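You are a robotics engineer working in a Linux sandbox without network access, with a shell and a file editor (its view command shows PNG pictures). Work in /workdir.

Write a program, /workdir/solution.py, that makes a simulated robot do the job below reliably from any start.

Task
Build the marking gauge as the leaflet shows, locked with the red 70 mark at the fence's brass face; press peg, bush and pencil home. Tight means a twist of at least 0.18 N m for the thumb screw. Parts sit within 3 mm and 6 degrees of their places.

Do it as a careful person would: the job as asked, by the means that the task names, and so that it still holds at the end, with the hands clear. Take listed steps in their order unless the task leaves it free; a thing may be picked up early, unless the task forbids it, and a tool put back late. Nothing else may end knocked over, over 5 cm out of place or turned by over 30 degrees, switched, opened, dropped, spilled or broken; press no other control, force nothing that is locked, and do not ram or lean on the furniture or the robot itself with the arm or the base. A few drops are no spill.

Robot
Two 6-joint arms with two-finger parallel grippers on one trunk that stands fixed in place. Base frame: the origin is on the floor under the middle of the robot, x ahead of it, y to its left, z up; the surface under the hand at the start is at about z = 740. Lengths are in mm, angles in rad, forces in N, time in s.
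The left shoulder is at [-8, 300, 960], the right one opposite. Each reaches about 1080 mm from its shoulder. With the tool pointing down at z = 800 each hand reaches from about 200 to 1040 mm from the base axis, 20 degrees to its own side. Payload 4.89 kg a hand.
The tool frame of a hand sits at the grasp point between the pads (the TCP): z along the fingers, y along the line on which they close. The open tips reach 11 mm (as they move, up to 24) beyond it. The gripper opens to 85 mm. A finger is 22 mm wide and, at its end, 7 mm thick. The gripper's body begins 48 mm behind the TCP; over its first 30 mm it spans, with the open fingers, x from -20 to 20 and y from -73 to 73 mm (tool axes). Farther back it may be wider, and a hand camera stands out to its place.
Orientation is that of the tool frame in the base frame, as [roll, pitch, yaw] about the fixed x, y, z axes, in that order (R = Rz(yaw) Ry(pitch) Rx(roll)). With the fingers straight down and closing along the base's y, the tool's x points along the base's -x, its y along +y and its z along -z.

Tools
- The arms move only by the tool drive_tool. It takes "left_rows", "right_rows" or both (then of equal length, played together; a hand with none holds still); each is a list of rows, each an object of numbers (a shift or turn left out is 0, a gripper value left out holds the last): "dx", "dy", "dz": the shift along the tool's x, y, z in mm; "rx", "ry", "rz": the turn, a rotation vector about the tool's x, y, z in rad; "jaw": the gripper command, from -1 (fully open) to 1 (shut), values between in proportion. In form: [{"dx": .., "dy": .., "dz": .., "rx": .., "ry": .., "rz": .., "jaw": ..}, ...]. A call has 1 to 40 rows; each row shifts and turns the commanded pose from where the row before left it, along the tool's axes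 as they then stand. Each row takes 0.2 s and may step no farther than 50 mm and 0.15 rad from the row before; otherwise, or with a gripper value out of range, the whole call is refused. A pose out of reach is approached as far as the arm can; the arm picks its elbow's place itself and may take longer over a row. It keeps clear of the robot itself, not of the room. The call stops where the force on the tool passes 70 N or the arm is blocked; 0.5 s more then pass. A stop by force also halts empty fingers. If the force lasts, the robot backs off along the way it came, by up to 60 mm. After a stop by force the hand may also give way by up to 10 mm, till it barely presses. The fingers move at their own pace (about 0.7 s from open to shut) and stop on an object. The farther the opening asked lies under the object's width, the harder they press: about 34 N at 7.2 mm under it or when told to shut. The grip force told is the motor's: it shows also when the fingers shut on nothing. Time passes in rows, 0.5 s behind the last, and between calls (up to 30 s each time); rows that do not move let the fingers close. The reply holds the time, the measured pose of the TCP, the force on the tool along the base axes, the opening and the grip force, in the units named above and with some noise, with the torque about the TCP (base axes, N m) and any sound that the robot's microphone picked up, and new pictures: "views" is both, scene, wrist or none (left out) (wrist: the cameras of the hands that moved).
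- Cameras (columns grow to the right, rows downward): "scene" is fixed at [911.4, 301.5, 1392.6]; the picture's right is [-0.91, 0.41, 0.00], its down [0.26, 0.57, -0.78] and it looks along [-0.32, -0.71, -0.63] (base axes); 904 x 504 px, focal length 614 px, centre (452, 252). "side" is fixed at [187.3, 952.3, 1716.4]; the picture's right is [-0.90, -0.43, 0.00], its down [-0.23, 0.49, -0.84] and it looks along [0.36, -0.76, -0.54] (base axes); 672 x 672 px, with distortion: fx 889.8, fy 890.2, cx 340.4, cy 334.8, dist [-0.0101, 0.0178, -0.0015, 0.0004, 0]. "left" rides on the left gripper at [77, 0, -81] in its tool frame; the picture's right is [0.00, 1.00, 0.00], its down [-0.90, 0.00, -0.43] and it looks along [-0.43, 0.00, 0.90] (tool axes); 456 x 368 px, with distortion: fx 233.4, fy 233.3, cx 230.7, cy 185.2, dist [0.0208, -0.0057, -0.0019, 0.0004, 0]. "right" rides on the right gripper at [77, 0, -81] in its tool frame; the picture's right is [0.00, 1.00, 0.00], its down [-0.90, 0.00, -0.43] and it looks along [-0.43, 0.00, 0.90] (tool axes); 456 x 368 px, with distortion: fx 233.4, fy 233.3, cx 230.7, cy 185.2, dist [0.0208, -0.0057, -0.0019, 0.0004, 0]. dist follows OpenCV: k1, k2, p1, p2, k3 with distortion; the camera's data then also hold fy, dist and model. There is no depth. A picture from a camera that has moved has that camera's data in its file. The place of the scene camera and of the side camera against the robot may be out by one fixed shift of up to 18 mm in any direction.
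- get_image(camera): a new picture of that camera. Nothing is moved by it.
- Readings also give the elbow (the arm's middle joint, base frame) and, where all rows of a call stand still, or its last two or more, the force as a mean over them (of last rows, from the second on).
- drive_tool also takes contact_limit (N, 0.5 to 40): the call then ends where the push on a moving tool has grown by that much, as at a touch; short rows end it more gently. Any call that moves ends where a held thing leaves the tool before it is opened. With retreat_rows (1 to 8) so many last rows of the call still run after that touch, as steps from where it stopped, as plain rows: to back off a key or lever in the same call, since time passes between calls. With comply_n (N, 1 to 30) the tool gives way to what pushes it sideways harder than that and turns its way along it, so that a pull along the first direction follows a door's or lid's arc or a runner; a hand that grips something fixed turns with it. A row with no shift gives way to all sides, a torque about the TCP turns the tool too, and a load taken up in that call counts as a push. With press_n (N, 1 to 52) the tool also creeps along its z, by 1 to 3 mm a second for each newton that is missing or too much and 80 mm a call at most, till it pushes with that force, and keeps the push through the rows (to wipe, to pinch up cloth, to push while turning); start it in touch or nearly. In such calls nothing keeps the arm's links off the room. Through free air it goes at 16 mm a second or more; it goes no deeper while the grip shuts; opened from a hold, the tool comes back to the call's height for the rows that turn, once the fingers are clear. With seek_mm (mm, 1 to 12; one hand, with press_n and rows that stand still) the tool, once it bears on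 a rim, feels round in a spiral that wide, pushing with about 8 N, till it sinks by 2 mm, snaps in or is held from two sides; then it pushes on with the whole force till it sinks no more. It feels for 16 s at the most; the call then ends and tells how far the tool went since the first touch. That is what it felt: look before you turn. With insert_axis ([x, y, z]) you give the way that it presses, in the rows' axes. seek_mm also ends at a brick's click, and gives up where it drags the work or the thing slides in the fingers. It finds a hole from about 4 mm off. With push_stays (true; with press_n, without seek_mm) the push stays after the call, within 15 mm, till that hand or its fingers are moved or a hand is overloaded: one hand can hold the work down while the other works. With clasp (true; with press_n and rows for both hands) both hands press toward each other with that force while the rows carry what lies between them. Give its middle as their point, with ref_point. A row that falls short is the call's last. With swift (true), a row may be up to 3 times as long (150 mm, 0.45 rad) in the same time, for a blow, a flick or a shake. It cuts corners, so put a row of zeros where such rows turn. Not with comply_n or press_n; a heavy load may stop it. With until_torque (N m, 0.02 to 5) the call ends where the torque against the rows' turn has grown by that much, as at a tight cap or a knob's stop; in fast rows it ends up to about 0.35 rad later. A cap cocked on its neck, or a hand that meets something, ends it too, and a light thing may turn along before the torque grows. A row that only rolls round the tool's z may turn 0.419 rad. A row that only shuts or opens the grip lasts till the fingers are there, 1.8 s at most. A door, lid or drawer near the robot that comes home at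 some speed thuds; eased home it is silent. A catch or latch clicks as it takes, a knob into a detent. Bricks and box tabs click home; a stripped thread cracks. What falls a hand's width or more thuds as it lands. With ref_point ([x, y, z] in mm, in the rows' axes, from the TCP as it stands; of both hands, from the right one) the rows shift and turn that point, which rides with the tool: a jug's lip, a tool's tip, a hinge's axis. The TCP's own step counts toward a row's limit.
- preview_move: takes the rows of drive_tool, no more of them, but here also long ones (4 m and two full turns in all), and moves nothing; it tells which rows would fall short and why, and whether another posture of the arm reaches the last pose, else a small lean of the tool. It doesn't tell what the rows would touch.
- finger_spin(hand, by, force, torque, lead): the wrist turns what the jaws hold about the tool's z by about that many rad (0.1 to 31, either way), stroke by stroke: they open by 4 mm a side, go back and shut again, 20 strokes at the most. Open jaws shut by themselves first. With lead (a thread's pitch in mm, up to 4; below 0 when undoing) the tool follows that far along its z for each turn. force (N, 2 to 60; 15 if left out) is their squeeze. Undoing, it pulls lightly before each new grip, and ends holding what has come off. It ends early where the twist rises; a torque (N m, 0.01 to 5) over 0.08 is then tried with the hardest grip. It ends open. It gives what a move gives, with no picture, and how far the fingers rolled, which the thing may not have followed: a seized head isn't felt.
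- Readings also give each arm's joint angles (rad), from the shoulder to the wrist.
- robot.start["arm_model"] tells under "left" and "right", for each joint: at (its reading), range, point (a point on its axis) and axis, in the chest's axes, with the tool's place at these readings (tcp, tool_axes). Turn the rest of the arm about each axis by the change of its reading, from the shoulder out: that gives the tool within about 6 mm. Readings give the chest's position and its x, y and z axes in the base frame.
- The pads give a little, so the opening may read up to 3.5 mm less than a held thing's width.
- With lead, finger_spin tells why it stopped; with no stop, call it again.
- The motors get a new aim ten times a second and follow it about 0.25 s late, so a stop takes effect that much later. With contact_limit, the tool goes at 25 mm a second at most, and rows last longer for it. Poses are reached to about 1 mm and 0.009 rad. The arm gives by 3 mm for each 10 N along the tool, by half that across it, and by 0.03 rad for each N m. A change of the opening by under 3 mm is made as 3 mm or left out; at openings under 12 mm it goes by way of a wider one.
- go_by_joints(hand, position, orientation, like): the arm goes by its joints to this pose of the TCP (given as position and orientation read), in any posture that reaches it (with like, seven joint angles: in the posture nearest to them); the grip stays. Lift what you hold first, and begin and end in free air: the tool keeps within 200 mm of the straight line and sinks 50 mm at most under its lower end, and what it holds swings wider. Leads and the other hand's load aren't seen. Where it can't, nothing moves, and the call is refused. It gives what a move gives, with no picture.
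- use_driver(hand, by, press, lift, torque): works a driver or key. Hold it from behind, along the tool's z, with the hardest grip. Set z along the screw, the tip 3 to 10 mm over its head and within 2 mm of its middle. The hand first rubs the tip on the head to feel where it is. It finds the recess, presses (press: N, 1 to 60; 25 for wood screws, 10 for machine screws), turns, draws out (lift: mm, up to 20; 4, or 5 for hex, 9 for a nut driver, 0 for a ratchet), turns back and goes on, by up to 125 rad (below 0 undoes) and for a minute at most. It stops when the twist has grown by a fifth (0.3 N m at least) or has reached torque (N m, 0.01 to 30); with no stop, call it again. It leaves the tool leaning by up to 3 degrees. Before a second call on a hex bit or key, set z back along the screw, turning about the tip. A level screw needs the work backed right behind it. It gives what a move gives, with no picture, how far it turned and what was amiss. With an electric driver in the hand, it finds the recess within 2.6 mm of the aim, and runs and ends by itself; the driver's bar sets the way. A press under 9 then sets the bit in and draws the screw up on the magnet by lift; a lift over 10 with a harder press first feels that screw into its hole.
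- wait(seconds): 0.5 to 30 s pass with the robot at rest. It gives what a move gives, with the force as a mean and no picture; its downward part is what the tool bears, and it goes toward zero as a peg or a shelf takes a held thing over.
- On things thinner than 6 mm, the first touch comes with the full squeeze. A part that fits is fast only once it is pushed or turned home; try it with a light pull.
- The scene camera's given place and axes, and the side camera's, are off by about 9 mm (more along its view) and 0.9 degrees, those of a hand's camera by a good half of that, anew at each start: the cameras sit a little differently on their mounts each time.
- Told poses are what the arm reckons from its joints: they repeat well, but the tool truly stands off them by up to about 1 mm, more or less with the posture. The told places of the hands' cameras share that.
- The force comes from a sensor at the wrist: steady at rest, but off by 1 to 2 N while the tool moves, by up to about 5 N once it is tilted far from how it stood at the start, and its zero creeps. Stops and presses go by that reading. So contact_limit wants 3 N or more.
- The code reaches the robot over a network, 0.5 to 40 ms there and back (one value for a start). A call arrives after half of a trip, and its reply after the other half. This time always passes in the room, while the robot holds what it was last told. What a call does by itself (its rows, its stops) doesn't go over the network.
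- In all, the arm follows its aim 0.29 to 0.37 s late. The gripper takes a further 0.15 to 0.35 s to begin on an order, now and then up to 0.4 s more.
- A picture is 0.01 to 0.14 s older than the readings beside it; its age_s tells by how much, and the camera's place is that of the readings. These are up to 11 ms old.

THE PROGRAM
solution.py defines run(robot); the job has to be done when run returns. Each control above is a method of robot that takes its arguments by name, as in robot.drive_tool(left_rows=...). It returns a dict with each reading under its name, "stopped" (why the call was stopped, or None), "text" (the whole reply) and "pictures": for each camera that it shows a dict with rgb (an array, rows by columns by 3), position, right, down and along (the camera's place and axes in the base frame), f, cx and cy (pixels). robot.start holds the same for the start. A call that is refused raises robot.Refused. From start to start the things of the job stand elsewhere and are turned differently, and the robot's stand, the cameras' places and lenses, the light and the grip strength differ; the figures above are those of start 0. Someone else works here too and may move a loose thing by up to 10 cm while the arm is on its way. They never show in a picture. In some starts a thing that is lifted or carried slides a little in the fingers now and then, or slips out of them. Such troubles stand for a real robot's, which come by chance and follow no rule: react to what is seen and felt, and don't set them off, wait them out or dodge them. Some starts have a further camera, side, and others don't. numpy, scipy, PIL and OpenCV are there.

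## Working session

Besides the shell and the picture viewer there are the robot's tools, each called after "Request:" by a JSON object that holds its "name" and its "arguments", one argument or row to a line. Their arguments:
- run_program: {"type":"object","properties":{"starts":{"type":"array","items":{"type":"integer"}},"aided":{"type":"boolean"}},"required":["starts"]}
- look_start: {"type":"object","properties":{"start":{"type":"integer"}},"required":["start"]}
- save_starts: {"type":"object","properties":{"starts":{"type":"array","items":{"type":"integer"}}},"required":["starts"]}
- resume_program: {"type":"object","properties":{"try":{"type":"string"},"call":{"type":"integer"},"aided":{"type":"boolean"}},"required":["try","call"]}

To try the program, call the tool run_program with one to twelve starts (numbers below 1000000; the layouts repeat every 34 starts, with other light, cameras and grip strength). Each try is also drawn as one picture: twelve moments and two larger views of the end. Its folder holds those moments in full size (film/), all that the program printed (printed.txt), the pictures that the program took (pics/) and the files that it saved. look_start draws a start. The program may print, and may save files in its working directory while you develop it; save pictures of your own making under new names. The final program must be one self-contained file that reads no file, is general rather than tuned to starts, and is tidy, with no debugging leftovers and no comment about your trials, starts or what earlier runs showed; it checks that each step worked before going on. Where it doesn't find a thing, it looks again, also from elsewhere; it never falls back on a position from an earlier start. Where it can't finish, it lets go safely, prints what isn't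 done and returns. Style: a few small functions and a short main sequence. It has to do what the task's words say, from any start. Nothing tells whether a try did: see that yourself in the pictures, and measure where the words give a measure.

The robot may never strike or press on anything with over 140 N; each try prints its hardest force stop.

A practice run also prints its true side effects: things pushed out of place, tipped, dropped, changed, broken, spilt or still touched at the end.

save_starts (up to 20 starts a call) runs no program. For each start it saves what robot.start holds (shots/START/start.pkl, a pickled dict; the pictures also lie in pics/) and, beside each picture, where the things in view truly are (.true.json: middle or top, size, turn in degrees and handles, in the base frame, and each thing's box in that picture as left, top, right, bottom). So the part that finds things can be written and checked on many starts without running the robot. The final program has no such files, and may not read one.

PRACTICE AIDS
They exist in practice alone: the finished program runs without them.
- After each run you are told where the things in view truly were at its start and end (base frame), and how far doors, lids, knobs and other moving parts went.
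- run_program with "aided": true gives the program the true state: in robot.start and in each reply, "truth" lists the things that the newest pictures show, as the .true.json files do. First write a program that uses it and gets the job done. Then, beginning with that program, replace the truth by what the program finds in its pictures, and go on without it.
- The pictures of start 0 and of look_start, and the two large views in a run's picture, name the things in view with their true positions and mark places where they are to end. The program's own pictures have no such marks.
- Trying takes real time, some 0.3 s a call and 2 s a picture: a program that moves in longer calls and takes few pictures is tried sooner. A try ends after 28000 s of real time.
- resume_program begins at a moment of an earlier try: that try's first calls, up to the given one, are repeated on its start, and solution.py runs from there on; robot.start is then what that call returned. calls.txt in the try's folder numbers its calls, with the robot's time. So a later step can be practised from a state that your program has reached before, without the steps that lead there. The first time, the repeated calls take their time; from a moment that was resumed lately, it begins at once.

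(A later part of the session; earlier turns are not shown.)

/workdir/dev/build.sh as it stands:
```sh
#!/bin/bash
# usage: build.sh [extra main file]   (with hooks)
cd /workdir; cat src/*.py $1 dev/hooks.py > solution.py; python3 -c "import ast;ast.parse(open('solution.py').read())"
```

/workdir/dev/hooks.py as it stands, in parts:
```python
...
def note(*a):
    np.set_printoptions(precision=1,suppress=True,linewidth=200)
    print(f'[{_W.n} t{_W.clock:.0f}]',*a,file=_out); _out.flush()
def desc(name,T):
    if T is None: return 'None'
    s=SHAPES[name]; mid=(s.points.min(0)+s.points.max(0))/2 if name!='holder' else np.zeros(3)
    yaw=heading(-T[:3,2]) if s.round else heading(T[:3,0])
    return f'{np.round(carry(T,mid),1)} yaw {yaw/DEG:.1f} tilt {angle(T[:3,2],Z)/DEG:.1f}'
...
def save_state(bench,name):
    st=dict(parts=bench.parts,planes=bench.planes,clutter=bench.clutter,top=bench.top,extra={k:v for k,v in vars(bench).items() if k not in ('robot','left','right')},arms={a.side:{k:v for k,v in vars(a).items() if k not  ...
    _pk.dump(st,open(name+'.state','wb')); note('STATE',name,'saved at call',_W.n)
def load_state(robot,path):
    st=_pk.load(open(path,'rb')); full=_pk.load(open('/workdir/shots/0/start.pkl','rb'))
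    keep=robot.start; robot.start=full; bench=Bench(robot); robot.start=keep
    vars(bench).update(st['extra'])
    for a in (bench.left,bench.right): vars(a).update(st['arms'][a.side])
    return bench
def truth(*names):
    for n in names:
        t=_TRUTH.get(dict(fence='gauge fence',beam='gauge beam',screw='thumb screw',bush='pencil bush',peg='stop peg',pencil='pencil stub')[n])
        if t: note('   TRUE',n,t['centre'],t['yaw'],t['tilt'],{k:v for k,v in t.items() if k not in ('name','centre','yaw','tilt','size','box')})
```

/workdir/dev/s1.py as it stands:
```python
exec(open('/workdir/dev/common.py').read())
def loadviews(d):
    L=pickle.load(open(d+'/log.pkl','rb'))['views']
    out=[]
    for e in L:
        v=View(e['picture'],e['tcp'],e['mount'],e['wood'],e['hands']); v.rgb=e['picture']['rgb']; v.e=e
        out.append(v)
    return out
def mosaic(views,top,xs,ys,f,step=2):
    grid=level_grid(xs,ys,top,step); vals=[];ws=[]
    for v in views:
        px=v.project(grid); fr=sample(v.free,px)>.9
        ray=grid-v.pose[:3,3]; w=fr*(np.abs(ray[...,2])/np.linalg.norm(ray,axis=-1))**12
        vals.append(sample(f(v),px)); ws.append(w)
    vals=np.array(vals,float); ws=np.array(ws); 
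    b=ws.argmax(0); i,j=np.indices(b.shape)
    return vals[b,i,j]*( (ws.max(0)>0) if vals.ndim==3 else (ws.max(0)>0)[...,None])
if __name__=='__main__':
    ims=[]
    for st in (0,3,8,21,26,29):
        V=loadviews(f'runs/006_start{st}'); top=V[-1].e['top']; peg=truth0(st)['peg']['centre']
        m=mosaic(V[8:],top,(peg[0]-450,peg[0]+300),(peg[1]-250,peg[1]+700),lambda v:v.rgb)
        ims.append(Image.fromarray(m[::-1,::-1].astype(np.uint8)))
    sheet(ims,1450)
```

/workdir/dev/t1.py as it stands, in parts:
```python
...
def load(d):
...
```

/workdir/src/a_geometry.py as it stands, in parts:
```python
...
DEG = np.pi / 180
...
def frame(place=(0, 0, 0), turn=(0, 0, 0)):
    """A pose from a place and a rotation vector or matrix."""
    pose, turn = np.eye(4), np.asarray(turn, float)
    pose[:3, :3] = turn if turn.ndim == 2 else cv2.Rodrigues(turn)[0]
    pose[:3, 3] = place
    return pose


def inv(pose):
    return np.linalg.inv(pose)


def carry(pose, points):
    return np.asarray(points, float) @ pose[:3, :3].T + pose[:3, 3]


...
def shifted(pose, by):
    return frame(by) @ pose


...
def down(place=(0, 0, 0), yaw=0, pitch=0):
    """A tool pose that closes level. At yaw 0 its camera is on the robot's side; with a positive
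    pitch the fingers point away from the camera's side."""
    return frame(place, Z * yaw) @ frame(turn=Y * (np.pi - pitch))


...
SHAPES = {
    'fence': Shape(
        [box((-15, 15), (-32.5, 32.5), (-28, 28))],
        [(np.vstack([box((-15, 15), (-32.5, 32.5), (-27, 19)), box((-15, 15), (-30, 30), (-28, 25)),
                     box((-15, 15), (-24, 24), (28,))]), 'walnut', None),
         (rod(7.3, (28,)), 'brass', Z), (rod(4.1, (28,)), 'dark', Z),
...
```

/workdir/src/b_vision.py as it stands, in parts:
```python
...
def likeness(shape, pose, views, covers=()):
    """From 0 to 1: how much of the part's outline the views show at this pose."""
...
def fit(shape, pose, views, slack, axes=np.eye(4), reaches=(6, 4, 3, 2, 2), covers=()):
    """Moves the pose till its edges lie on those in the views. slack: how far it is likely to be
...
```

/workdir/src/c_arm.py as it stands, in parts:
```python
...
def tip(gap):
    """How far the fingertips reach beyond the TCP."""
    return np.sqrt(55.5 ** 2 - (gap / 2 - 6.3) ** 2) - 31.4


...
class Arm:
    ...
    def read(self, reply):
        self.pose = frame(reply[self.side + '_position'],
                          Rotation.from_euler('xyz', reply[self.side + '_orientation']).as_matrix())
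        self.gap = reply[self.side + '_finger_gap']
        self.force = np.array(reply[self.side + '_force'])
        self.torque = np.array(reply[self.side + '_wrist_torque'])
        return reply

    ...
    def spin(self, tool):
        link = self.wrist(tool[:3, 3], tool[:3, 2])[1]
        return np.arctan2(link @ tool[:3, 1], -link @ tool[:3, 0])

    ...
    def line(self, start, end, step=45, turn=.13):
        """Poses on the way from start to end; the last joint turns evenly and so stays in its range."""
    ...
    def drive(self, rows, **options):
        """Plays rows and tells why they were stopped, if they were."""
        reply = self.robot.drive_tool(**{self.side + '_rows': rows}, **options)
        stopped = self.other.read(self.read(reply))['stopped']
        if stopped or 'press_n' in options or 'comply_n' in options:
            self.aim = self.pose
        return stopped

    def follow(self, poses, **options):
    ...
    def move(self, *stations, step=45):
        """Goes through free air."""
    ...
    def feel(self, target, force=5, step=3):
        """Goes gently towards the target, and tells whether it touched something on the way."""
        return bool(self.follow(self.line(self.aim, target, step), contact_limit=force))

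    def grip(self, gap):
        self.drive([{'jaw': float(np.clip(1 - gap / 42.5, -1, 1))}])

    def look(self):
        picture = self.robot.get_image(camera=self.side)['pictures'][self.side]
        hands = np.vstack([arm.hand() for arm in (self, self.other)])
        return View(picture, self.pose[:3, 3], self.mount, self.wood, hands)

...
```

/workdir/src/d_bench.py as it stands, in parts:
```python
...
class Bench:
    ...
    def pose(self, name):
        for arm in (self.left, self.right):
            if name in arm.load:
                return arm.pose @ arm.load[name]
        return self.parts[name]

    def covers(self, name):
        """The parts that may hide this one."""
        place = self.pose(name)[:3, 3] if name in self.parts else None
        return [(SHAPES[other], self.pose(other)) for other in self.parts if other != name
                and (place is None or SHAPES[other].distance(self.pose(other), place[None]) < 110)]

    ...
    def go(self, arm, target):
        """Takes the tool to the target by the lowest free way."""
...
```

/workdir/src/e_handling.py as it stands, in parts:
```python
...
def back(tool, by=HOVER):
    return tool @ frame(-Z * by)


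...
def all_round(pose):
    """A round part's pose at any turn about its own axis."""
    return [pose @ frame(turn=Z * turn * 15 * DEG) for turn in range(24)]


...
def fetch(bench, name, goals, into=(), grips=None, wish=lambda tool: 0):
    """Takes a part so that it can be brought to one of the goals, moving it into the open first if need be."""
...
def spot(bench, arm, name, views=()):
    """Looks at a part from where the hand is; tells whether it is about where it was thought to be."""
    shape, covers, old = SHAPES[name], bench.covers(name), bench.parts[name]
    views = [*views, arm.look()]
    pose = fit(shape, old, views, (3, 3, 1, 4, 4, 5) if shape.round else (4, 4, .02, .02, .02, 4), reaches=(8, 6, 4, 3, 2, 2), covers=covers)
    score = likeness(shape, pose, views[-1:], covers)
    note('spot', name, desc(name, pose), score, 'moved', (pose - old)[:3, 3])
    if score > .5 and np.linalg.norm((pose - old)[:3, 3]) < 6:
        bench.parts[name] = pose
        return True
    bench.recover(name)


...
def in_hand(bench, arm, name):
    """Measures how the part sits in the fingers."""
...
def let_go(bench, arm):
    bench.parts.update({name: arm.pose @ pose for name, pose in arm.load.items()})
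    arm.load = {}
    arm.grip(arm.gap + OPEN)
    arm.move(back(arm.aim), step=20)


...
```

```bash
cd /workdir; cat runs/023_start31/notes.txt | cut -c1-400
```

```text
[2 t402] beam [ 451.8 -230.3  767.8] yaw 88.9 tilt 0.2
[2 t402] take peg hold [ 0.   1.4 28. ] width 14 along [-0.  -1.3 -9.9]
[5 t409] spot peg [ 785.2 -551.2  774.9] yaw -103.2 tilt 2.6 0.80925643 moved [ 1.1  1.9 -0.5]
[11 t416]     drive_tool right {'contact_limit': 8} [785.5, -548.3, 803.6] F [-0.6, -0.4, 1.2] M [0.09, -0.08, 0.04] gap 28.5 
[12 t418] gripped peg 14.0 [-0.5 -0.4  1.6]
[14 t419]    TRUE peg [786.0, -553.0, 825.0] -90.0 1 {'foot_top_z': [810.0, 840.0]}
[16 t423] in hand peg shift [-1.  -0.2  1. ] turn [ 0.  -7.1 -0. ] 0.8279367 gap 14.0
[17 t423]    TRUE peg [452.0, -316.0, 805.0] -32.0 3 {'foot_top_z': [789.0, 820.0]}
[17 t423]    TRUE beam [453.0, -230.0, 767.0] 89.0 0 {'foot_top_z': [757.0, 778.0]}
[18 t423] hole by left [ 450.1 -315.3  777.4] by right [ 450.3 -314.7  777.4] 0.79076177
[18 t423] STATE above saved at call 18
[19 t424]    depth [ 1.  -0.5 20.2] F [-1.1 -1.   1.1] left [ 453.7 -135.7  782.5] [ 0.6 -1.1 -2. ]
[20 t427]     drive_tool right {'contact_limit': 5} [449.7, -314.1, 812.6] F [-0.9, -1.0, -1.5] M [0.08, -0.05, 0.02] gap 14.0 stopped in row 9 (right hand): TOUCH
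[20 t427]    depth [ 0.1 -0.7  7.3] F [-0.9 -1.  -1.5] left [ 454.1 -135.2  783.3] [ 1.  -1.  -0.3]
[21 t427]    TRUE peg [452.0, -316.0, 783.0] -32.0 3 {'foot_top_z': [768.0, 799.0]}
[21 t427]    TRUE beam [453.0, -230.0, 769.0] 89.0 0 {'foot_top_z': [759.0, 778.0]}
[22 t438]     drive_tool right {'press_n': 8, 'seek_mm': 4, 'insert_axis': [0.13, 0.01, 0.99]} [446.9, -311.5, 806.9] F [-0.7, -0.9, 0.6] M [0.18, -0.07, 0.03] gap 14.0 the right tool went since the first touch: [-2.8, 2.6, -2.0] | stopped in row 3 (right hand): it sank and bears again, or is held from two sides; the commanded pose is now the measured one
[22 t438]    depth [0.9 2.5 1.6] F [-0.7 -0.9  0.6] left [ 453.6 -133.9  784.2] [ 0.7 -0.2 -0.6]
[23 t438]    TRUE peg [450.0, -313.0, 778.0] -32.0 0 {'foot_top_z': [763.0, 793.0]}
[23 t438]    TRUE beam [452.0, -228.0, 767.0] 89.0 1 {'foot_top_z': [755.0, 780.0]}
[24 t440]     drive_tool right {'press_n': 12, 'insert_axis': [0.13, 0.01, 0.99]} [447.6, -311.8, 805.8] F [-1.5, -2.2, 10.3] M [0.11, -0.14, 0.0] gap 14.0 
[24 t440]    depth [1.  1.6 0.5] F [-1.5 -2.2 10.3] left [ 453.5 -134.1  785.5] [ 0.7 -1.2  2.4]
[25 t440]    TRUE peg [451.0, -314.0, 777.0] -32.0 0 {'foot_top_z': [762.0, 792.0]}
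[25 t440]    TRUE beam [452.0, -229.0, 768.0] 89.0 2 {'foot_top_z': [754.0, 781.0]}
[26 t443]     drive_tool right {'press_n': 18, 'insert_axis': [0.13, 0.01, 0.99]} [447.7, -311.9, 803.0] F [-0.9, -2.3, 14.4] M [0.29, -0.23, 0.07] gap 14.0 
[26 t443]    depth [ 1.1  1.4 -2.3] F [-0.9 -2.3 14.4] left [ 453.6 -134.1  787.5] [ 0.3 -2.5  6.2]
[27 t443]    TRUE peg [451.0, -314.0, 774.0] -32.0 2 {'foot_top_z': [759.0, 789.0]}
[27 t443]    TRUE beam [452.0, -229.0, 768.0] 89.0 4 {'foot_top_z': [751.0, 784.0]}
[28 t446]     drive_tool right {'press_n': 24, 'insert_axis': [0.13, 0.01, 0.99]} [448.5, -312.4, 797.5] F [-3.1, -2.3, 24.2] M [0.02, -0.14, 0.02] gap 14.0 heard: snap
[28 t446]    depth [ 1.1  0.4 -7.8] F [-3.1 -2.3 24.2] left [ 453.7 -134.9  789.4] [ 0.5 -3.2 11.5]
[29 t446]    TRUE peg [452.0, -314.0, 769.0] -32.0 3 {'foot_top_z': [754.0, 785.0]}
[29 t446]    TRUE beam [453.0, -229.0, 768.0] 89.0 5 {'foot_top_z': [750.0, 786.0]}
[30 t448]     drive_tool right {'press_n': 30, 'insert_axis': [0.13, 0.01, 0.99]} [448.7, -312.5, 797.0] F [-4.1, -2.5, 29.5] M [0.16, -0.14, 0.06] gap 14.0 
[30 t448]    depth [ 1.2  0.2 -8.3] F [-4.1 -2.5 29.5] left [ 453.4 -134.8  790.2] [ 0.4 -3.7 13.3]
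[31 t448]    TRUE peg [452.0, -314.0, 769.0] -32.0 3 {'foot_top_z': [753.0, 784.0]}
[31 t448]    TRUE beam [453.0, -229.0, 768.0] 89.0 5 {'foot_top_z': [749.0, 787.0]}
[32 t451]     drive_tool right {'press_n': 38, 'insert_axis': [0.13, 0.01, 0.99]} [448.7, -312.5, 795.4] F [-3.5, -4.6, 37.3] M [0.37, -0.16, 0.05] gap 14.0 
[32 t451]    depth [ 1.4  0.1 -9.9] F [-3.5 -4.6 37.3] left [ 453.8 -135.   791.8] [ 1.2 -4.6 16.8]
[33 t451]    TRUE peg [452.0, -314.0, 767.0] -32.0 4 {'foot_top_z': [752.0, 783.0]}
[33 t451]    TRUE beam [453.0, -229.0, 769.0] 89.0 7 {'foot_top_z': [748.0, 790.0]}
[35 t455] Traceback (most recent call last):
  File "solution.py", line 977, in run
    try: _run(_W(robot))
         ~~~~^^^^^^^^^^^
  File "solution.py", line 932, in run
    let_go(bench, arm); arm.look(); truth('peg', 'beam')
    ~~~~~~^^^^^^^^^^^^
  File "solution.py", line 883, in let_go
    arm.move(back(arm.aim), step=20)
    ~~~~~~~~^^^^^^^^^^^^^^^^^^^^^^^^
  File "solution.py", line 574, in move
    raise Trouble(f'the {self.side} arm did not get through: {stopped or "it fell short"}')
<run_path>.Trouble: the right arm did not get through: it fell short

[35 t455] real 104.86154818534851
```

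```bash
cd /workdir; cat dev/v.py; tail -5 runs/023_start31/calls.txt; python3 dev/v.py 023_start31 17 18 21 29 33; cat runs/023_start31/printed.txt | tail -12
```

```text
# usage: v.py run n1 n2 ... [mask]  -> views by call number (nearest)
__name__='x'
exec(open('/workdir/dev/s1.py').read())
V=loadviews('runs/'+sys.argv[1]); a=sys.argv[2:]
mask='mask' in a; sc=2 if 'big' in a else 1
ns=[int(x) for x in a if x.lstrip('-').isdigit()]
if not ns: print([(v.e['n'],v.e['side'][0]) for v in V])
ims=[]
for n in ns:
    v=V[n] if n<0 else min(V,key=lambda v:abs(v.e['n']-n))
    rgb=v.rgb.copy()
    if mask: rgb[v.free<.5,0]=160
    im=Image.fromarray(rgb).resize((456*sc,368*sc),Image.BICUBIC); ImageDraw.Draw(im).text((4,4),f"{v.e['n']} {v.e['side']}",fill=(255,0,0)); ims.append(im)
if ims: sheet(ims,min(len(ims)*460*sc,1840 if sc==2 else 1380))
249 448.3 s get_image
250 450.9 s drive_tool
251 450.9 s get_image
252 453.9 s drive_tool
253 455.3 s drive_tool
CRASH py", line 883, in let_go
    arm.move(back(arm.aim), step=20)
    ~~~~~~~~^^^^^^^^^^^^^^^^^^^^^^^^
  File "solution.py", line 574, in move
    raise Trouble(f'the {self.side} arm did not get through: {stopped or "it fell short"}')
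<run_path>.Trouble: the right arm did not get through: it fell short
```

View /workdir/runs/023_start31/film.png

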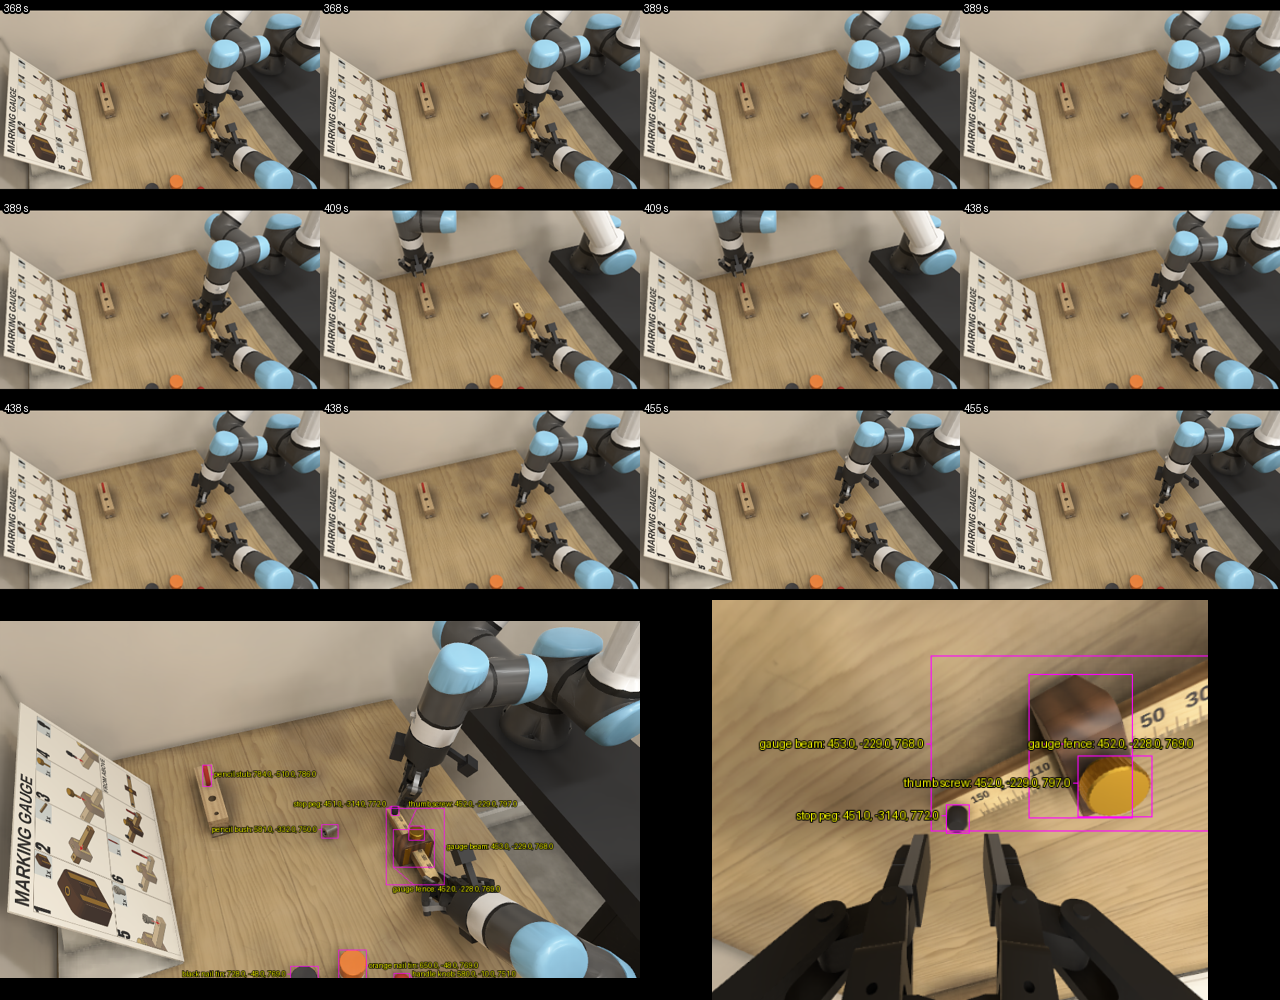

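```bash
cd /workdir; cat > dev/x8.py <<'EOF'


def run(robot):
    bench = load_state(robot, '/workdir/runs/023_start31/above.state')
    left, right = bench.left, bench.right
    arm = right
    def stand():
        r = robot.wait(seconds=1); left.read(right.read(r)); note('left', left.pose[:3, 3], left.force)
    stand(); stand()
    arm.grip(28); stand()
    arm.aim = arm.pose
    arm.follow(arm.line(arm.aim, back(arm.aim))); stand()
    arm.look(); left.look(); truth('peg', 'beam')
EOF
dev/build.sh dev/x8.py
```

```text
(no output)
```

Request:
{"name": "resume_program", "arguments": {
  "try": "023_start31",
  "call": 251,
  "aided": true
}}

```text
start 31: the program ran to its end; ended at 461 s after 8 calls; force stops 0; side effects: pg beam is still touched; picture: runs/024_start31/film.png
truly, at the start (base frame, mm): gauge fence middle [539.0, -399.0, 768.0], turned 81.0 degrees; gauge beam middle [755.0, -257.0, 749.0], turned 95.0 degrees; thumb screw middle [756.0, -392.0, 753.0], turned -15.0 degrees; stop peg middle [785.0, -553.0, 775.0], turned -90.0 degrees; pencil bush middle [581.0, -332.0, 750.0], turned -160.0 degrees; pencil stub middle [784.0, -510.0, 786.0], turned -90.0 degrees; handle knob middle [580.0, -10.0, 751.0], turned -90.0 degrees; orange nail tin middle [650.0, -48.0, 769.0], turned -113.0 degrees; yellow nail tin middle [650.0, 30.0, 769.0], turned -130.0 degrees; black nail tin middle [728.0, -48.0, 769.0], turned -79.0 degrees; white nail tin middle [728.0, 30.0, 769.0], turned -96.0 degrees
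truly, at the end (base frame, mm): gauge fence middle [452.0, -228.0, 769.0], turned 89.0 degrees; gauge beam middle [453.0, -229.0, 768.0], turned 89.0 degrees; thumb screw middle [452.0, -229.0, 797.0], turned 1.0 degrees; stop peg middle [451.0, -314.0, 772.0], turned -32.0 degrees; pencil bush middle [581.0, -332.0, 750.0], turned -160.0 degrees; pencil stub middle [784.0, -510.0, 786.0], turned -90.0 degrees; handle knob middle [580.0, -10.0, 751.0], turned -90.0 degrees; orange nail tin middle [650.0, -48.0, 769.0], turned -113.0 degrees; yellow nail tin middle [650.0, 30.0, 769.0], turned -130.0 degrees; black nail tin middle [728.0, -48.0, 769.0], turned -79.0 degrees; white nail tin middle [728.0, 30.0, 769.0], turned -96.0 degrees; blue nail tin middle [806.0, -48.0, 769.0], turned -45.0 degrees; red nail tin middle [806.0, 30.0, 769.0], turned -62.0 degrees; tote floor middle [660.0, 220.0, 747.0], turned -90.0 degrees
```

```bash
cd /workdir; cat runs/024_start31/notes.txt | cut -c1-400
```

```text
[1 t452]     wait right {'seconds': 1} [448.7, -312.3, 795.1] F [-3.3, -4.5, 37.6] M [0.38, -0.13, 0.07] gap 14.0 
[1 t452] left [ 453.7 -134.9  791.9] [ 1.3 -3.8 17.1]
[2 t454]     wait right {'seconds': 1} [448.8, -312.1, 795.1] F [-3.1, -4.3, 37.3] M [0.44, -0.16, 0.05] gap 14.0 
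[2 t454] left [ 453.8 -134.7  792. ] [ 1.3 -3.4 17.5]
[4 t458]     wait right {'seconds': 1} [448.5, -312.5, 799.2] F [-1.4, -0.1, 4.3] M [0.04, -0.05, 0.04] gap 27.7 
[4 t458] left [ 454.  -133.8  786. ] [1.3 0.2 3.6]
[6 t461]     wait right {'seconds': 1} [439.7, -306.8, 840.4] F [-0.9, -0.5, 0.2] M [0.08, -0.14, 0.0] gap 27.7 
[6 t461] left [ 453.9 -133.8  785.3] [ 1.5 -0.6  2.3]
[8 t461]    TRUE peg [451.0, -314.0, 772.0] -32.0 3 {'foot_top_z': [757.0, 788.0]}
[8 t461]    TRUE beam [453.0, -229.0, 768.0] 89.0 3 {'foot_top_z': [753.0, 782.0]}
[8 t461] real 18.593782901763916
```

```bash
cd /workdir; cat > dev/x9.py <<'EOF'


def run(robot):
    bench = load_state(robot, '/workdir/runs/023_start31/above.state')
    left, right = bench.left, bench.right
    arm = right
    left.read(right.read(robot.wait(seconds=.5))); right.aim = right.pose; left.aim = left.pose
    right.load = {}
    hold = inv(left.load['beam'])
    beam = frame((452.5, -229, 768), Z * 89 * DEG)
    left.load = {}
    left.grip(40); left.move(back(left.aim, 70)); left.look(); truth('beam', 'fence', 'peg')
    def setall(beam):
        bench.parts.update(beam=beam, fence=beam, screw=beam @ frame(Z * 37), peg=beam @ frame((-85, 0, 9.5)))
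    setall(beam)
    right.grip(40)
    place = carry(beam, Z * (37 + 6 - 13 + tip(26) + 4))
    tool = down(place, 0)
    tool = tool @ frame(turn=Z * (-2.2 - right.spin(tool)))
    right.move(shifted(right.aim, Z * 30), back(tool)); right.look()
    right.feel(tool, 8, 5); right.grip(0); note(right.gap)
    right.move(right.aim @ frame(turn=Z * np.pi)); note(right.torque, right.force)
    right.grip(40); right.move(back(right.aim)); view = right.look(); truth('beam', 'fence', 'peg')
    beam = beam @ frame(turn=Z * np.pi); setall(beam)
    lv = left.look()
    b2 = fit(SHAPES['beam'], beam, [lv], (3, 3, .02, .02, .02, 3), reaches=(8, 6, 4, 3, 2, 2), covers=bench.covers('beam'))
    b3 = fit(SHAPES['beam'], beam, [view], (3, 3, .02, .02, .02, 3), reaches=(8, 6, 4, 3, 2, 2), covers=bench.covers('beam'))
    note('left', desc('beam', b2), 'right', desc('beam', b3))
    setall(b2)
    tool = b2 @ frame(turn=Z * np.pi) @ hold
    left.move(back(tool, 25)); left.feel(tool, 8, 5); left.grip(0); note(left.gap, left.force)
    left.load = {'beam': inv(left.pose) @ b2}
    left.look(); truth('beam')
    save_state(bench, 'turned')
    beam = bench.pose('beam')
    seat = beam @ frame((85, 0, 9.5))
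    name = 'bush'
    goal = fetch(bench, name, all_round(seat), ('beam',), [((0, 0, 11), None, 21)])
    arm.look(); truth(name)
    bench.go(arm, shifted(goal, Z * (18 + 12)) @ inv(arm.load[name]))
    in_hand(bench, arm, name); left.look(); truth(name, 'beam')
    view = arm.look()
    b2 = fit(SHAPES['beam'], beam, [view], (2, 2, .02, .02, .02, 1), reaches=(6, 4, 3, 2, 2), covers=bench.covers('beam'))
    note('hole by left', carry(beam, (85, 0, 9.5)), 'by right', carry(b2, (85, 0, 9.5)), likeness(SHAPES['beam'], b2, [view], bench.covers('beam')))
    save_state(bench, 'above')
    goal = b2 @ inv(beam) @ goal
    depth = lambda: note('   depth', carry(inv(goal) @ bench.pose(name), (0, 0, 0)), 'F', arm.force, 'left', left.pose[:3, 3], left.force)
    arm.move(shifted(goal, Z * 22) @ inv(arm.load[name])); depth()
    arm.feel(shifted(goal, Z * 5) @ inv(arm.load[name]), 5, 2); depth(); arm.look(); truth(name, 'beam')
    if carry(inv(goal) @ bench.pose(name), (0, 0, 0))[2] > 12:
        axis = (-Z @ arm.pose[:3, :3]).tolist()
        arm.drive([{}] * 3, press_n=8, seek_mm=4, insert_axis=axis); depth(); arm.look(); truth(name, 'beam')
    let_go(bench, arm); arm.look(); truth(name, 'beam')
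    arm.grip(0)
    tool = down(carry(goal, Z * (11 + tip(0))), 0)
    arm.move(shifted(tool, Z * 50), shifted(tool, Z * 22)); arm.look()
    arm.feel(shifted(tool, Z * -5), 4, 2); note('touch', arm.pose[2, 3] - tool[2, 3]); truth(name, 'beam')
    for f in (12, 20, 28, 36):
        arm.feel(shifted(tool, Z * -30), f, 1.5); note('touch', arm.pose[2, 3] - tool[2, 3], 'left', left.pose[:3, 3], left.force); arm.look(); truth(name, 'beam')
    arm.move(shifted(tool, Z * 50)); arm.look(); left.look(); truth(name, 'beam'); note('left', left.pose[:3, 3], left.aim[:3, 3], left.force)
    save_state(bench, 'bush')
EOF
dev/build.sh dev/x9.py; tail -1 runs/024_start31/calls.txt
```

```text
259 461.0 s get_image
```

Request:
{"name": "resume_program", "arguments": {
  "try": "024_start31",
  "call": 259,
  "aided": true
}}

```text
start 31: the program ran to its end; ended at 556 s after 72 calls; force stops 0; side effects: pg beam is still touched; picture: runs/025_start31/film.png
truly, at the start (base frame, mm): gauge fence middle [539.0, -399.0, 768.0], turned 81.0 degrees; gauge beam middle [755.0, -257.0, 749.0], turned 95.0 degrees; thumb screw middle [756.0, -392.0, 753.0], turned -15.0 degrees; stop peg middle [785.0, -553.0, 775.0], turned -90.0 degrees; pencil bush middle [581.0, -332.0, 750.0], turned -160.0 degrees; pencil stub middle [784.0, -510.0, 786.0], turned -90.0 degrees; handle knob middle [580.0, -10.0, 751.0], turned -90.0 degrees; orange nail tin middle [650.0, -48.0, 769.0], turned -113.0 degrees; yellow nail tin middle [650.0, 30.0, 769.0], turned -130.0 degrees; black nail tin middle [728.0, -48.0, 769.0], turned -79.0 degrees; white nail tin middle [728.0, 30.0, 769.0], turned -96.0 degrees
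truly, at the end (base frame, mm): gauge fence middle [455.0, -230.0, 768.0], turned -90.0 degrees; gauge beam middle [455.0, -230.0, 767.0], turned -90.0 degrees; thumb screw middle [455.0, -230.0, 796.0], turned -178.0 degrees; stop peg middle [455.0, -145.0, 776.0], turned 149.0 degrees; pencil bush middle [613.0, -307.0, 750.0], turned -6.0 degrees; pencil stub middle [784.0, -510.0, 786.0], turned -90.0 degrees; handle knob middle [580.0, -10.0, 751.0], turned -90.0 degrees; orange nail tin middle [650.0, -48.0, 769.0], turned -113.0 degrees; yellow nail tin middle [650.0, 30.0, 769.0], turned -130.0 degrees; black nail tin middle [728.0, -48.0, 769.0], turned -79.0 degrees; blue nail tin middle [806.0, -48.0, 769.0], turned -45.0 degrees; white nail tin middle [728.0, 30.0, 769.0], turned -96.0 degrees; marking gauge leaflet middle [997.0, -368.0, 873.0], turned -89.0 degrees; red nail tin middle [806.0, 30.0, 769.0], turned -62.0 degrees; tote floor middle [660.0, 220.0, 747.0], turned -90.0 degrees
CRASH tch(bench, name, all_round(seat), ('beam',), [((0, 0, 11), None, 21)])
  File "solution.py", line 816, in fetch
    return take(bench, bench.right, name, plan)
  File "solution.py", line 840, in take
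    raise Trouble(f'no grip on the {name} is free')
<run_path>.Trouble: no grip on the bush is free
```

```bash
cd /workdir; cat runs/025_start31/notes.txt | cut -c1-400
```

```text
[1 t462]     wait right {'seconds': 0.5} [439.6, -306.7, 840.3] F [-0.8, -1.0, 0.0] M [0.15, -0.12, 0.01] gap 27.7 
[4 t465]    TRUE beam [453.0, -227.0, 767.0] 89.0 0 {'foot_top_z': [758.0, 777.0]}
[4 t465]    TRUE fence [452.0, -227.0, 768.0] 89.0 0 {'foot_top_z': [740.0, 796.0]}
[4 t465]    TRUE peg [451.0, -312.0, 776.0] -32.0 0 {'foot_top_z': [761.0, 791.0]}
[8 t475]     drive_tool right {'contact_limit': 8} [453.2, -229.4, 825.7] F [-0.7, -0.2, 0.4] M [0.03, -0.06, 0.02] gap 40.6 
[9 t476] 26.1
[10 t482] [ 0.1 -0.1  0. ] [-1.2  0.2  0.6]
[13 t484]    TRUE beam [455.0, -230.0, 767.0] -90.0 0 {'foot_top_z': [758.0, 777.0]}
[13 t484]    TRUE fence [455.0, -230.0, 768.0] -90.0 0 {'foot_top_z': [740.0, 796.0]}
[13 t484]    TRUE peg [454.0, -145.0, 776.0] 149.0 0 {'foot_top_z': [761.0, 791.0]}
[14 t484] left [ 454. -229.  768.] yaw -90.2 tilt 0.0 right [ 454.  -230.3  768. ] yaw -90.0 tilt 0.0
[16 t488]     drive_tool left {'contact_limit': 8} [454.2, -134.3, 781.0] F [0.3, -0.5, -1.0] M [-0.09, 0.02, -0.03] gap 40.6 
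[17 t489] 21.8 [ 0.3 -0.3 -1. ]
[18 t489]    TRUE beam [455.0, -230.0, 767.0] -90.0 0 {'foot_top_z': [757.0, 777.0]}
[18 t489] STATE turned saved at call 18
[18 t489] take bush hold [-16.7  -1.5   7.7] width 21 along [  0.  -0. -10.]
[21 t494] spot bush [ 581.  -332.3  751.1] yaw -161.4 tilt 78.0 0.6198157 moved [ 0.4  0.2 -0.7]
[27 t501]     drive_tool right {'contact_limit': 8} [588.2, -329.5, 769.6] F [-0.4, -0.2, 0.9] M [0.0, -0.03, 0.02] gap 35.1 
[31 t506] gripped bush 21.1 [-1.  -0.4  0.8]
[34 t511] in hand bush shift [ 0.4 -1.2  0.7] turn [ 0.  -0.9  0. ] 0.5322348 gap 21.1
[40 t518]     drive_tool right {'contact_limit': 4} [615.1, -293.8, 769.6] F [-0.4, 0.0, 1.5] M [0.01, -0.06, 0.04] gap 21.1 stopped in row 5 (right hand): TOUCH
[42 t521] take bush hold [-16.7  -0.    8.1] width 21 along [  0.  -0. -10.]
[45 t523] spot bush [ 617.6 -302.8  750.4] yaw -88.5 tilt 76.2 0.679748 moved [ 3.7 -0.1 -0.4]
[47 t526]     drive_tool right {'contact_limit': 8} [617.3, -295.5, 769.0] F [-0.2, 0.1, 1.3] M [-0.02, 0.0, 0.02] gap 35.5 
[48 t528] gripped bush 21.1 [ 0.2 -0.2  1.5]
[51 t530] in hand bush shift [-0.1 -0.2  2.3] turn [-0.  -2.2 -0. ] 0.46150875 gap 21.1
[53 t533]     drive_tool right {'contact_limit': 4} [613.8, -294.0, 768.6] F [-0.4, -0.2, 1.7] M [0.05, -0.04, 0.03] gap 21.1 stopped in row 5 (right hand): TOUCH
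[55 t537] take bush hold [-16.7   0.1   8.1] width 21 along [  0.   0. -10.]
[58 t539] spot bush [ 617.3 -305.3  747.9] yaw -90.5 tilt 77.3 0.6676049 moved [ 3.3 -1.9 -0.4]
[60 t542]     drive_tool right {'contact_limit': 8} [617.6, -297.8, 766.7] F [-1.0, -0.4, 1.0] M [0.01, -0.13, 0.01] gap 35.5 
[61 t543] gripped bush 20.7 [-0.7  0.1  0.8]
[64 t546] in hand bush shift [ 0.5 -1.6 -0.5] turn [ 0.  -0.7 -0.1] 0.569701 gap 20.7
[70 t554]     drive_tool right {'contact_limit': 4} [614.6, -295.5, 766.3] F [0.1, -0.4, 1.2] M [0.07, 0.06, 0.01] gap 20.7 stopped in row 5 (right hand): TOUCH
[72 t556] Traceback (most recent call last):
  File "solution.py", line 1008, in run
    try: _run(_W(robot))
         ~~~~^^^^^^^^^^^
  File "solution.py", line 941, in run
    goal = fetch(bench, name, all_round(seat), ('beam',), [((0, 0, 11), None, 21)])
  File "solution.py", line 816, in fetch
    return take(bench, bench.right, name, plan)
  File "solution.py", line 840, in take
    raise Trouble(f'no grip on the {name} is free')
<run_path>.Trouble: no grip on the bush is free

[72 t556] real 116.91029572486877
```

```bash
cd /workdir; python3 - <<'EOF'
s=open('dev/x9.py').read()
i=s.index("    left.read(right.read"); j=s.index("    beam = bench.pose('beam')\n    seat")
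s=s[:i]+s[j:]
s=s.replace("023_start31/above","025_start31/turned").replace("goal = fetch(bench, name, all_round(seat), ('beam',), [((0, 0, 11), None, 21)])","goal = shifted(fetch(bench, name, all_round(shifted(seat, Z * 9)), ('beam',), [((0, 0, 11), None, 21)]), Z * -9)")
open('dev/x10.py','w').write(s)
EOF
sed -i 's/(3, 3, 1, 4, 4, 5) if shape.round else (4, 4, .02, .02, .02, 4)/(4, 4, .02, .02, .02, 5)/' src/e_handling.py
dev/build.sh dev/x10.py
```

```text
(no output)
```

Request:
{"name": "resume_program", "arguments": {
  "try": "025_start31",
  "call": 277,
  "aided": true
}}

```text
start 31: the program ran to its end; ended at 543 s after 36 calls; force stops 0; side effects: pg beam is still touched; picture: runs/026_start31/film.png
truly, at the start (base frame, mm): gauge fence middle [539.0, -399.0, 768.0], turned 81.0 degrees; gauge beam middle [755.0, -257.0, 749.0], turned 95.0 degrees; thumb screw middle [756.0, -392.0, 753.0], turned -15.0 degrees; stop peg middle [785.0, -553.0, 775.0], turned -90.0 degrees; pencil bush middle [581.0, -332.0, 750.0], turned -160.0 degrees; pencil stub middle [784.0, -510.0, 786.0], turned -90.0 degrees; handle knob middle [580.0, -10.0, 751.0], turned -90.0 degrees; orange nail tin middle [650.0, -48.0, 769.0], turned -113.0 degrees; yellow nail tin middle [650.0, 30.0, 769.0], turned -130.0 degrees; black nail tin middle [728.0, -48.0, 769.0], turned -79.0 degrees; white nail tin middle [728.0, 30.0, 769.0], turned -96.0 degrees
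truly, at the end (base frame, mm): gauge fence middle [454.0, -233.0, 770.0], turned -90.0 degrees; gauge beam middle [454.0, -232.0, 769.0], turned -90.0 degrees; thumb screw middle [454.0, -238.0, 798.0], turned -178.0 degrees; stop peg middle [454.0, -149.0, 791.0], turned 149.0 degrees; pencil bush middle [454.0, -316.0, 761.0], turned 37.0 degrees; pencil stub middle [784.0, -510.0, 786.0], turned -90.0 degrees; handle knob middle [580.0, -10.0, 751.0], turned -90.0 degrees; orange nail tin middle [650.0, -48.0, 769.0], turned -113.0 degrees; yellow nail tin middle [650.0, 30.0, 769.0], turned -130.0 degrees; black nail tin middle [728.0, -48.0, 769.0], turned -79.0 degrees; white nail tin middle [728.0, 30.0, 769.0], turned -96.0 degrees; blue nail tin middle [806.0, -48.0, 769.0], turned -45.0 degrees; red nail tin middle [806.0, 30.0, 769.0], turned -62.0 degrees; tote floor middle [660.0, 220.0, 747.0], turned -90.0 degrees
```

```bash
cd /workdir; cat runs/026_start31/notes.txt | cut -c1-400
```

```text
[0 t0] take bush hold [-15.4  -1.3  17.3] width 21 along [-3.6 -1.3 -9.2]
[3 t493] spot bush [ 580.4 -332.2  752. ] yaw -157.8 tilt 82.4 0.70313334 moved [-0.2  0.5 -0. ]
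[6 t497]     drive_tool right {'contact_limit': 8} [597.5, -325.4, 769.6] F [-0.4, 0.3, 1.3] M [-0.03, -0.11, 0.05] gap 35.1 
[7 t499] gripped bush 21.1 [-0.7  0.2  1.1]
[9 t500]    TRUE bush [581.0, -332.0, 800.0] -154.0 80 {'foot_top_z': [787.0, 813.0]}
[11 t508] in hand bush shift [-0.8  0.3 -0.4] turn [-0.   0.5  0. ] -0.004713152 gap 21.1
[12 t508]    TRUE bush [452.0, -315.0, 804.0] 36.0 2 {'foot_top_z': [789.0, 819.0]}
[12 t508]    TRUE beam [455.0, -230.0, 767.0] -90.0 0 {'foot_top_z': [757.0, 777.0]}
[13 t508] hole by left [ 453.8 -314.   777.5] by right [ 453.8 -314.   777.5] 0.0
[13 t508] STATE above saved at call 13
[14 t509]    depth [ 0.1 -0.2 21.6] F [ 0.1 -0.6  1.9] left [ 454.2 -134.6  780.8] [ 0.3 -0.4 -0.8]
[15 t510]     drive_tool right {'contact_limit': 5} [466.0, -305.3, 811.2] F [0.1, -0.5, 3.2] M [0.15, -0.21, 0.0] gap 21.1 stopped in row 5 (right hand): TOUCH
[15 t510]    depth [ 0.1 -0.1 16.8] F [ 0.1 -0.5  3.2] left [ 454.2 -134.6  781.1] [ 0.5 -0.9 -0.5]
[16 t510]    TRUE bush [452.0, -315.0, 791.0] 36.0 2 {'foot_top_z': [776.0, 806.0]}
[16 t510]    TRUE beam [455.0, -230.0, 767.0] -90.0 0 {'foot_top_z': [757.0, 777.0]}
[17 t518]     drive_tool right {'press_n': 8, 'seek_mm': 4, 'insert_axis': [0.86, 0.0, 0.5]} [468.8, -304.4, 797.7] F [0.8, -1.3, 3.3] M [0.24, -0.2, -0.11] gap 20.7 the right tool went since the first touch: [2.6, 0.9, -13.4] | stopped in row 3 (right hand): it sank and bears again, or is held from two sides; the commanded pose is now the measured one
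[17 t518]    depth [-2.7  0.6  3.4] F [ 0.8 -1.3  3.3] left [ 454.1 -134.5  782.2] [-0.2 -1.8 -0.8]
[18 t518]    TRUE bush [454.0, -314.0, 777.0] 36.0 4 {'foot_top_z': [762.0, 793.0]}
[18 t518]    TRUE beam [454.0, -230.0, 767.0] -90.0 1 {'foot_top_z': [756.0, 778.0]}
[21 t520]    TRUE bush [454.0, -315.0, 772.0] 37.0 1 {'foot_top_z': [757.0, 787.0]}
[21 t520]    TRUE beam [454.0, -230.0, 767.0] -90.0 1 {'foot_top_z': [756.0, 779.0]}
[25 t532]     drive_tool right {'contact_limit': 4} [454.5, -314.1, 810.5] F [-0.1, 0.3, 1.7] M [0.01, -0.01, 0.03] gap 0.0 stopped in row 14 (right hand): TOUCH
[25 t532] touch -1.7380916323070323
[25 t532]    TRUE bush [454.0, -315.0, 772.0] 37.0 1 {'foot_top_z': [757.0, 787.0]}
[25 t532]    TRUE beam [454.0, -230.0, 767.0] -90.0 1 {'foot_top_z': [756.0, 779.0]}
[26 t533]     drive_tool right {'contact_limit': 12} [454.6, -314.1, 809.6] F [-0.6, -0.6, 1.7] M [0.05, -0.09, -0.01] gap 0.0 stopped in row 6 (right hand): TOUCH
[26 t533] touch -2.6380916323070096 left [ 453.8 -135.   783.7] [ 0.4 -1.5  0. ]
[27 t533]    TRUE bush [454.0, -315.0, 771.0] 37.0 1 {'foot_top_z': [756.0, 786.0]}
[27 t533]    TRUE beam [454.0, -230.0, 768.0] -90.0 2 {'foot_top_z': [755.0, 780.0]}
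[28 t536]     drive_tool right {'contact_limit': 20} [454.9, -315.2, 806.6] F [0.0, -0.7, 2.8] M [-0.01, -0.07, -0.01] gap 0.0 heard: snap | stopped in row 10 (right hand): TOUCH
[28 t536] touch -5.63809163230701 left [ 453.9 -135.2  786.6] [ 0.2 -1.1  1.4]
[29 t536]    TRUE bush [454.0, -316.0, 768.0] 37.0 3 {'foot_top_z': [753.0, 783.0]}
[29 t536]    TRUE beam [454.0, -230.0, 768.0] -90.0 3 {'foot_top_z': [752.0, 784.0]}
[30 t538]     drive_tool right {'contact_limit': 28} [454.8, -314.9, 804.2] F [-0.6, -2.2, 3.3] M [0.0, 0.01, 0.01] gap 0.0 stopped in row 11 (right hand): TOUCH
[30 t538] touch -8.038091632306987 left [ 453.7 -136.1  789.9] [ 0.6 -1.3  1.8]
[31 t538]    TRUE bush [454.0, -316.0, 765.0] 37.0 6 {'foot_top_z': [749.0, 781.0]}
[31 t538]    TRUE beam [454.0, -231.0, 769.0] -90.0 6 {'foot_top_z': [749.0, 788.0]}
[32 t542]     drive_tool right {'contact_limit': 36} [454.1, -315.1, 800.3] F [0.6, -2.8, 3.5] M [-0.05, -0.06, 0.03] gap 0.0 stopped in row 14 (right hand): TOUCH
[32 t542] touch -11.938091632307078 left [ 453.6 -137.1  795.5] [ 0.6 -0.7  1.9]
[33 t542]    TRUE bush [454.0, -316.0, 761.0] 37.0 9 {'foot_top_z': [744.0, 778.0]}
[33 t542]    TRUE beam [454.0, -232.0, 769.0] -90.0 9 {'foot_top_z': [744.0, 795.0]}
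[36 t543]    TRUE bush [454.0, -316.0, 761.0] 37.0 9 {'foot_top_z': [744.0, 778.0]}
[36 t543]    TRUE beam [454.0, -232.0, 769.0] -90.0 9 {'foot_top_z': [744.0, 795.0]}
[36 t543] left [ 453.4 -137.1  795.6] [ 454.2 -134.3  782.7] [ 0.4 -0.9  1. ]
[36 t543] STATE bush saved at call 36
[36 t543] real 97.75880455970764
```

```bash
cd /workdir; cat > dev/x11.py <<'EOF'


def run(robot):
    bench = load_state(robot, '/workdir/runs/026_start31/bush.state')
    left, right = bench.left, bench.right
    arm = right
    want = shifted(left.aim, Z * -1.9); left.aim = left.pose
    left.move(want); left.look(); truth('beam', 'bush'); note(left.pose[:3, 3], left.force)
    left.grip(32); left.look(); truth('beam', 'bush'); left.grip(0); left.look(); truth('beam', 'bush')
    beam = bench.pose('beam')
    bench.parts['bush'] = beam @ frame((85, 0, 9.5))
    seat = beam @ frame((85, 0, 9.5 + 11 + 10))
    name = 'pencil'
    goal = fetch(bench, name, all_round(seat), ('beam', 'bush'))
    arm.look(); truth(name)
    bench.go(arm, shifted(goal, Z * (22 + 12)) @ inv(arm.load[name]))
    in_hand(bench, arm, name); left.look(); truth(name, 'beam', 'bush')
    view = arm.look()
    b2 = fit(SHAPES['beam'], beam, [view], (2, 2, .02, .02, .02, 1), reaches=(6, 4, 3, 2, 2), covers=bench.covers('beam'))
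    b3 = fit(SHAPES['bush'], bench.parts['bush'], [view], (2, 2, .02, .02, .02, 1), reaches=(6, 4, 3, 2, 2), covers=bench.covers('bush'))
    note('hole by left', carry(beam, (85, 0, 9.5)), 'by right', carry(b2, (85, 0, 9.5)), likeness(SHAPES['beam'], b2, [view], bench.covers('beam')), b3[:3, 3], likeness(SHAPES['bush'], b3, [view], bench.covers('bush')))
    save_state(bench, 'above')
    goal = shifted(goal, (b3 - bench.parts['bush'])[:3, 3])
    depth = lambda: note('   tip above bush top', carry(inv(goal) @ bench.pose(name), (0, 0, -22)), 'F', arm.force, 'left', left.pose[:3, 3], left.force)
    arm.move(shifted(goal, Z * 26) @ inv(arm.load[name])); depth()
    arm.feel(shifted(goal, Z * -20) @ inv(arm.load[name]), 5, 2); depth(); arm.look(); truth(name, 'beam', 'bush')
    axis = (-Z @ arm.pose[:3, :3]).tolist()
    if carry(inv(goal) @ bench.pose(name), (0, 0, -22))[2] > -8:
        arm.drive([{}] * 3, press_n=8, seek_mm=4, insert_axis=axis); depth(); arm.look(); truth(name, 'beam', 'bush')
    for f in (6, 10, 14, 18, 24, 1):
        arm.drive([{}] * 10, press_n=f, insert_axis=axis); depth(); arm.look(); truth(name, 'beam', 'bush')
    let_go(bench, arm); arm.look(); truth(name, 'beam', 'bush')
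    left.aim = left.pose; left.move(want); left.look(); truth(name, 'beam', 'bush')
    left.load = {}; left.grip(40); left.move(back(left.aim)); left.look(); truth(name, 'beam', 'bush', 'peg', 'fence', 'screw')
    right.move(down((520, -330, 900), 0, -30 * DEG)); right.look()
EOF
dev/build.sh dev/x11.py
```

```text
(no output)
```

Request:
{"name": "resume_program", "arguments": {
  "try": "026_start31",
  "call": 313,
  "aided": true
}}

```text
start 31: the program ran to its end; ended at 595 s after 45 calls; force stops 0; side effects: none; picture: runs/027_start31/film.png
truly, at the start (base frame, mm): gauge fence middle [539.0, -399.0, 768.0], turned 81.0 degrees; gauge beam middle [755.0, -257.0, 749.0], turned 95.0 degrees; thumb screw middle [756.0, -392.0, 753.0], turned -15.0 degrees; stop peg middle [785.0, -553.0, 775.0], turned -90.0 degrees; pencil bush middle [581.0, -332.0, 750.0], turned -160.0 degrees; pencil stub middle [784.0, -510.0, 786.0], turned -90.0 degrees; handle knob middle [580.0, -10.0, 751.0], turned -90.0 degrees; orange nail tin middle [650.0, -48.0, 769.0], turned -113.0 degrees; yellow nail tin middle [650.0, 30.0, 769.0], turned -130.0 degrees; black nail tin middle [728.0, -48.0, 769.0], turned -79.0 degrees; white nail tin middle [728.0, 30.0, 769.0], turned -96.0 degrees
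truly, at the end (base frame, mm): gauge fence middle [455.0, -231.0, 768.0], turned -90.0 degrees; gauge beam middle [455.0, -229.0, 767.0], turned -90.0 degrees; thumb screw middle [455.0, -231.0, 797.0], turned -178.0 degrees; stop peg middle [455.0, -144.0, 776.0], turned 149.0 degrees; pencil bush middle [455.0, -314.0, 773.0], turned 37.0 degrees; pencil stub middle [455.0, -314.0, 790.0], turned -28.0 degrees; handle knob middle [580.0, -10.0, 751.0], turned -90.0 degrees; orange nail tin middle [650.0, -48.0, 769.0], turned -113.0 degrees; yellow nail tin middle [650.0, 30.0, 769.0], turned -130.0 degrees; black nail tin middle [728.0, -48.0, 769.0], turned -79.0 degrees; white nail tin middle [728.0, 30.0, 769.0], turned -96.0 degrees; blue nail tin middle [806.0, -48.0, 769.0], turned -45.0 degrees; red nail tin middle [806.0, 30.0, 769.0], turned -62.0 degrees; tote floor middle [660.0, 220.0, 747.0], turned -90.0 degrees; long divider middle [785.0, 190.0, 764.0], turned -90.0 degrees
```

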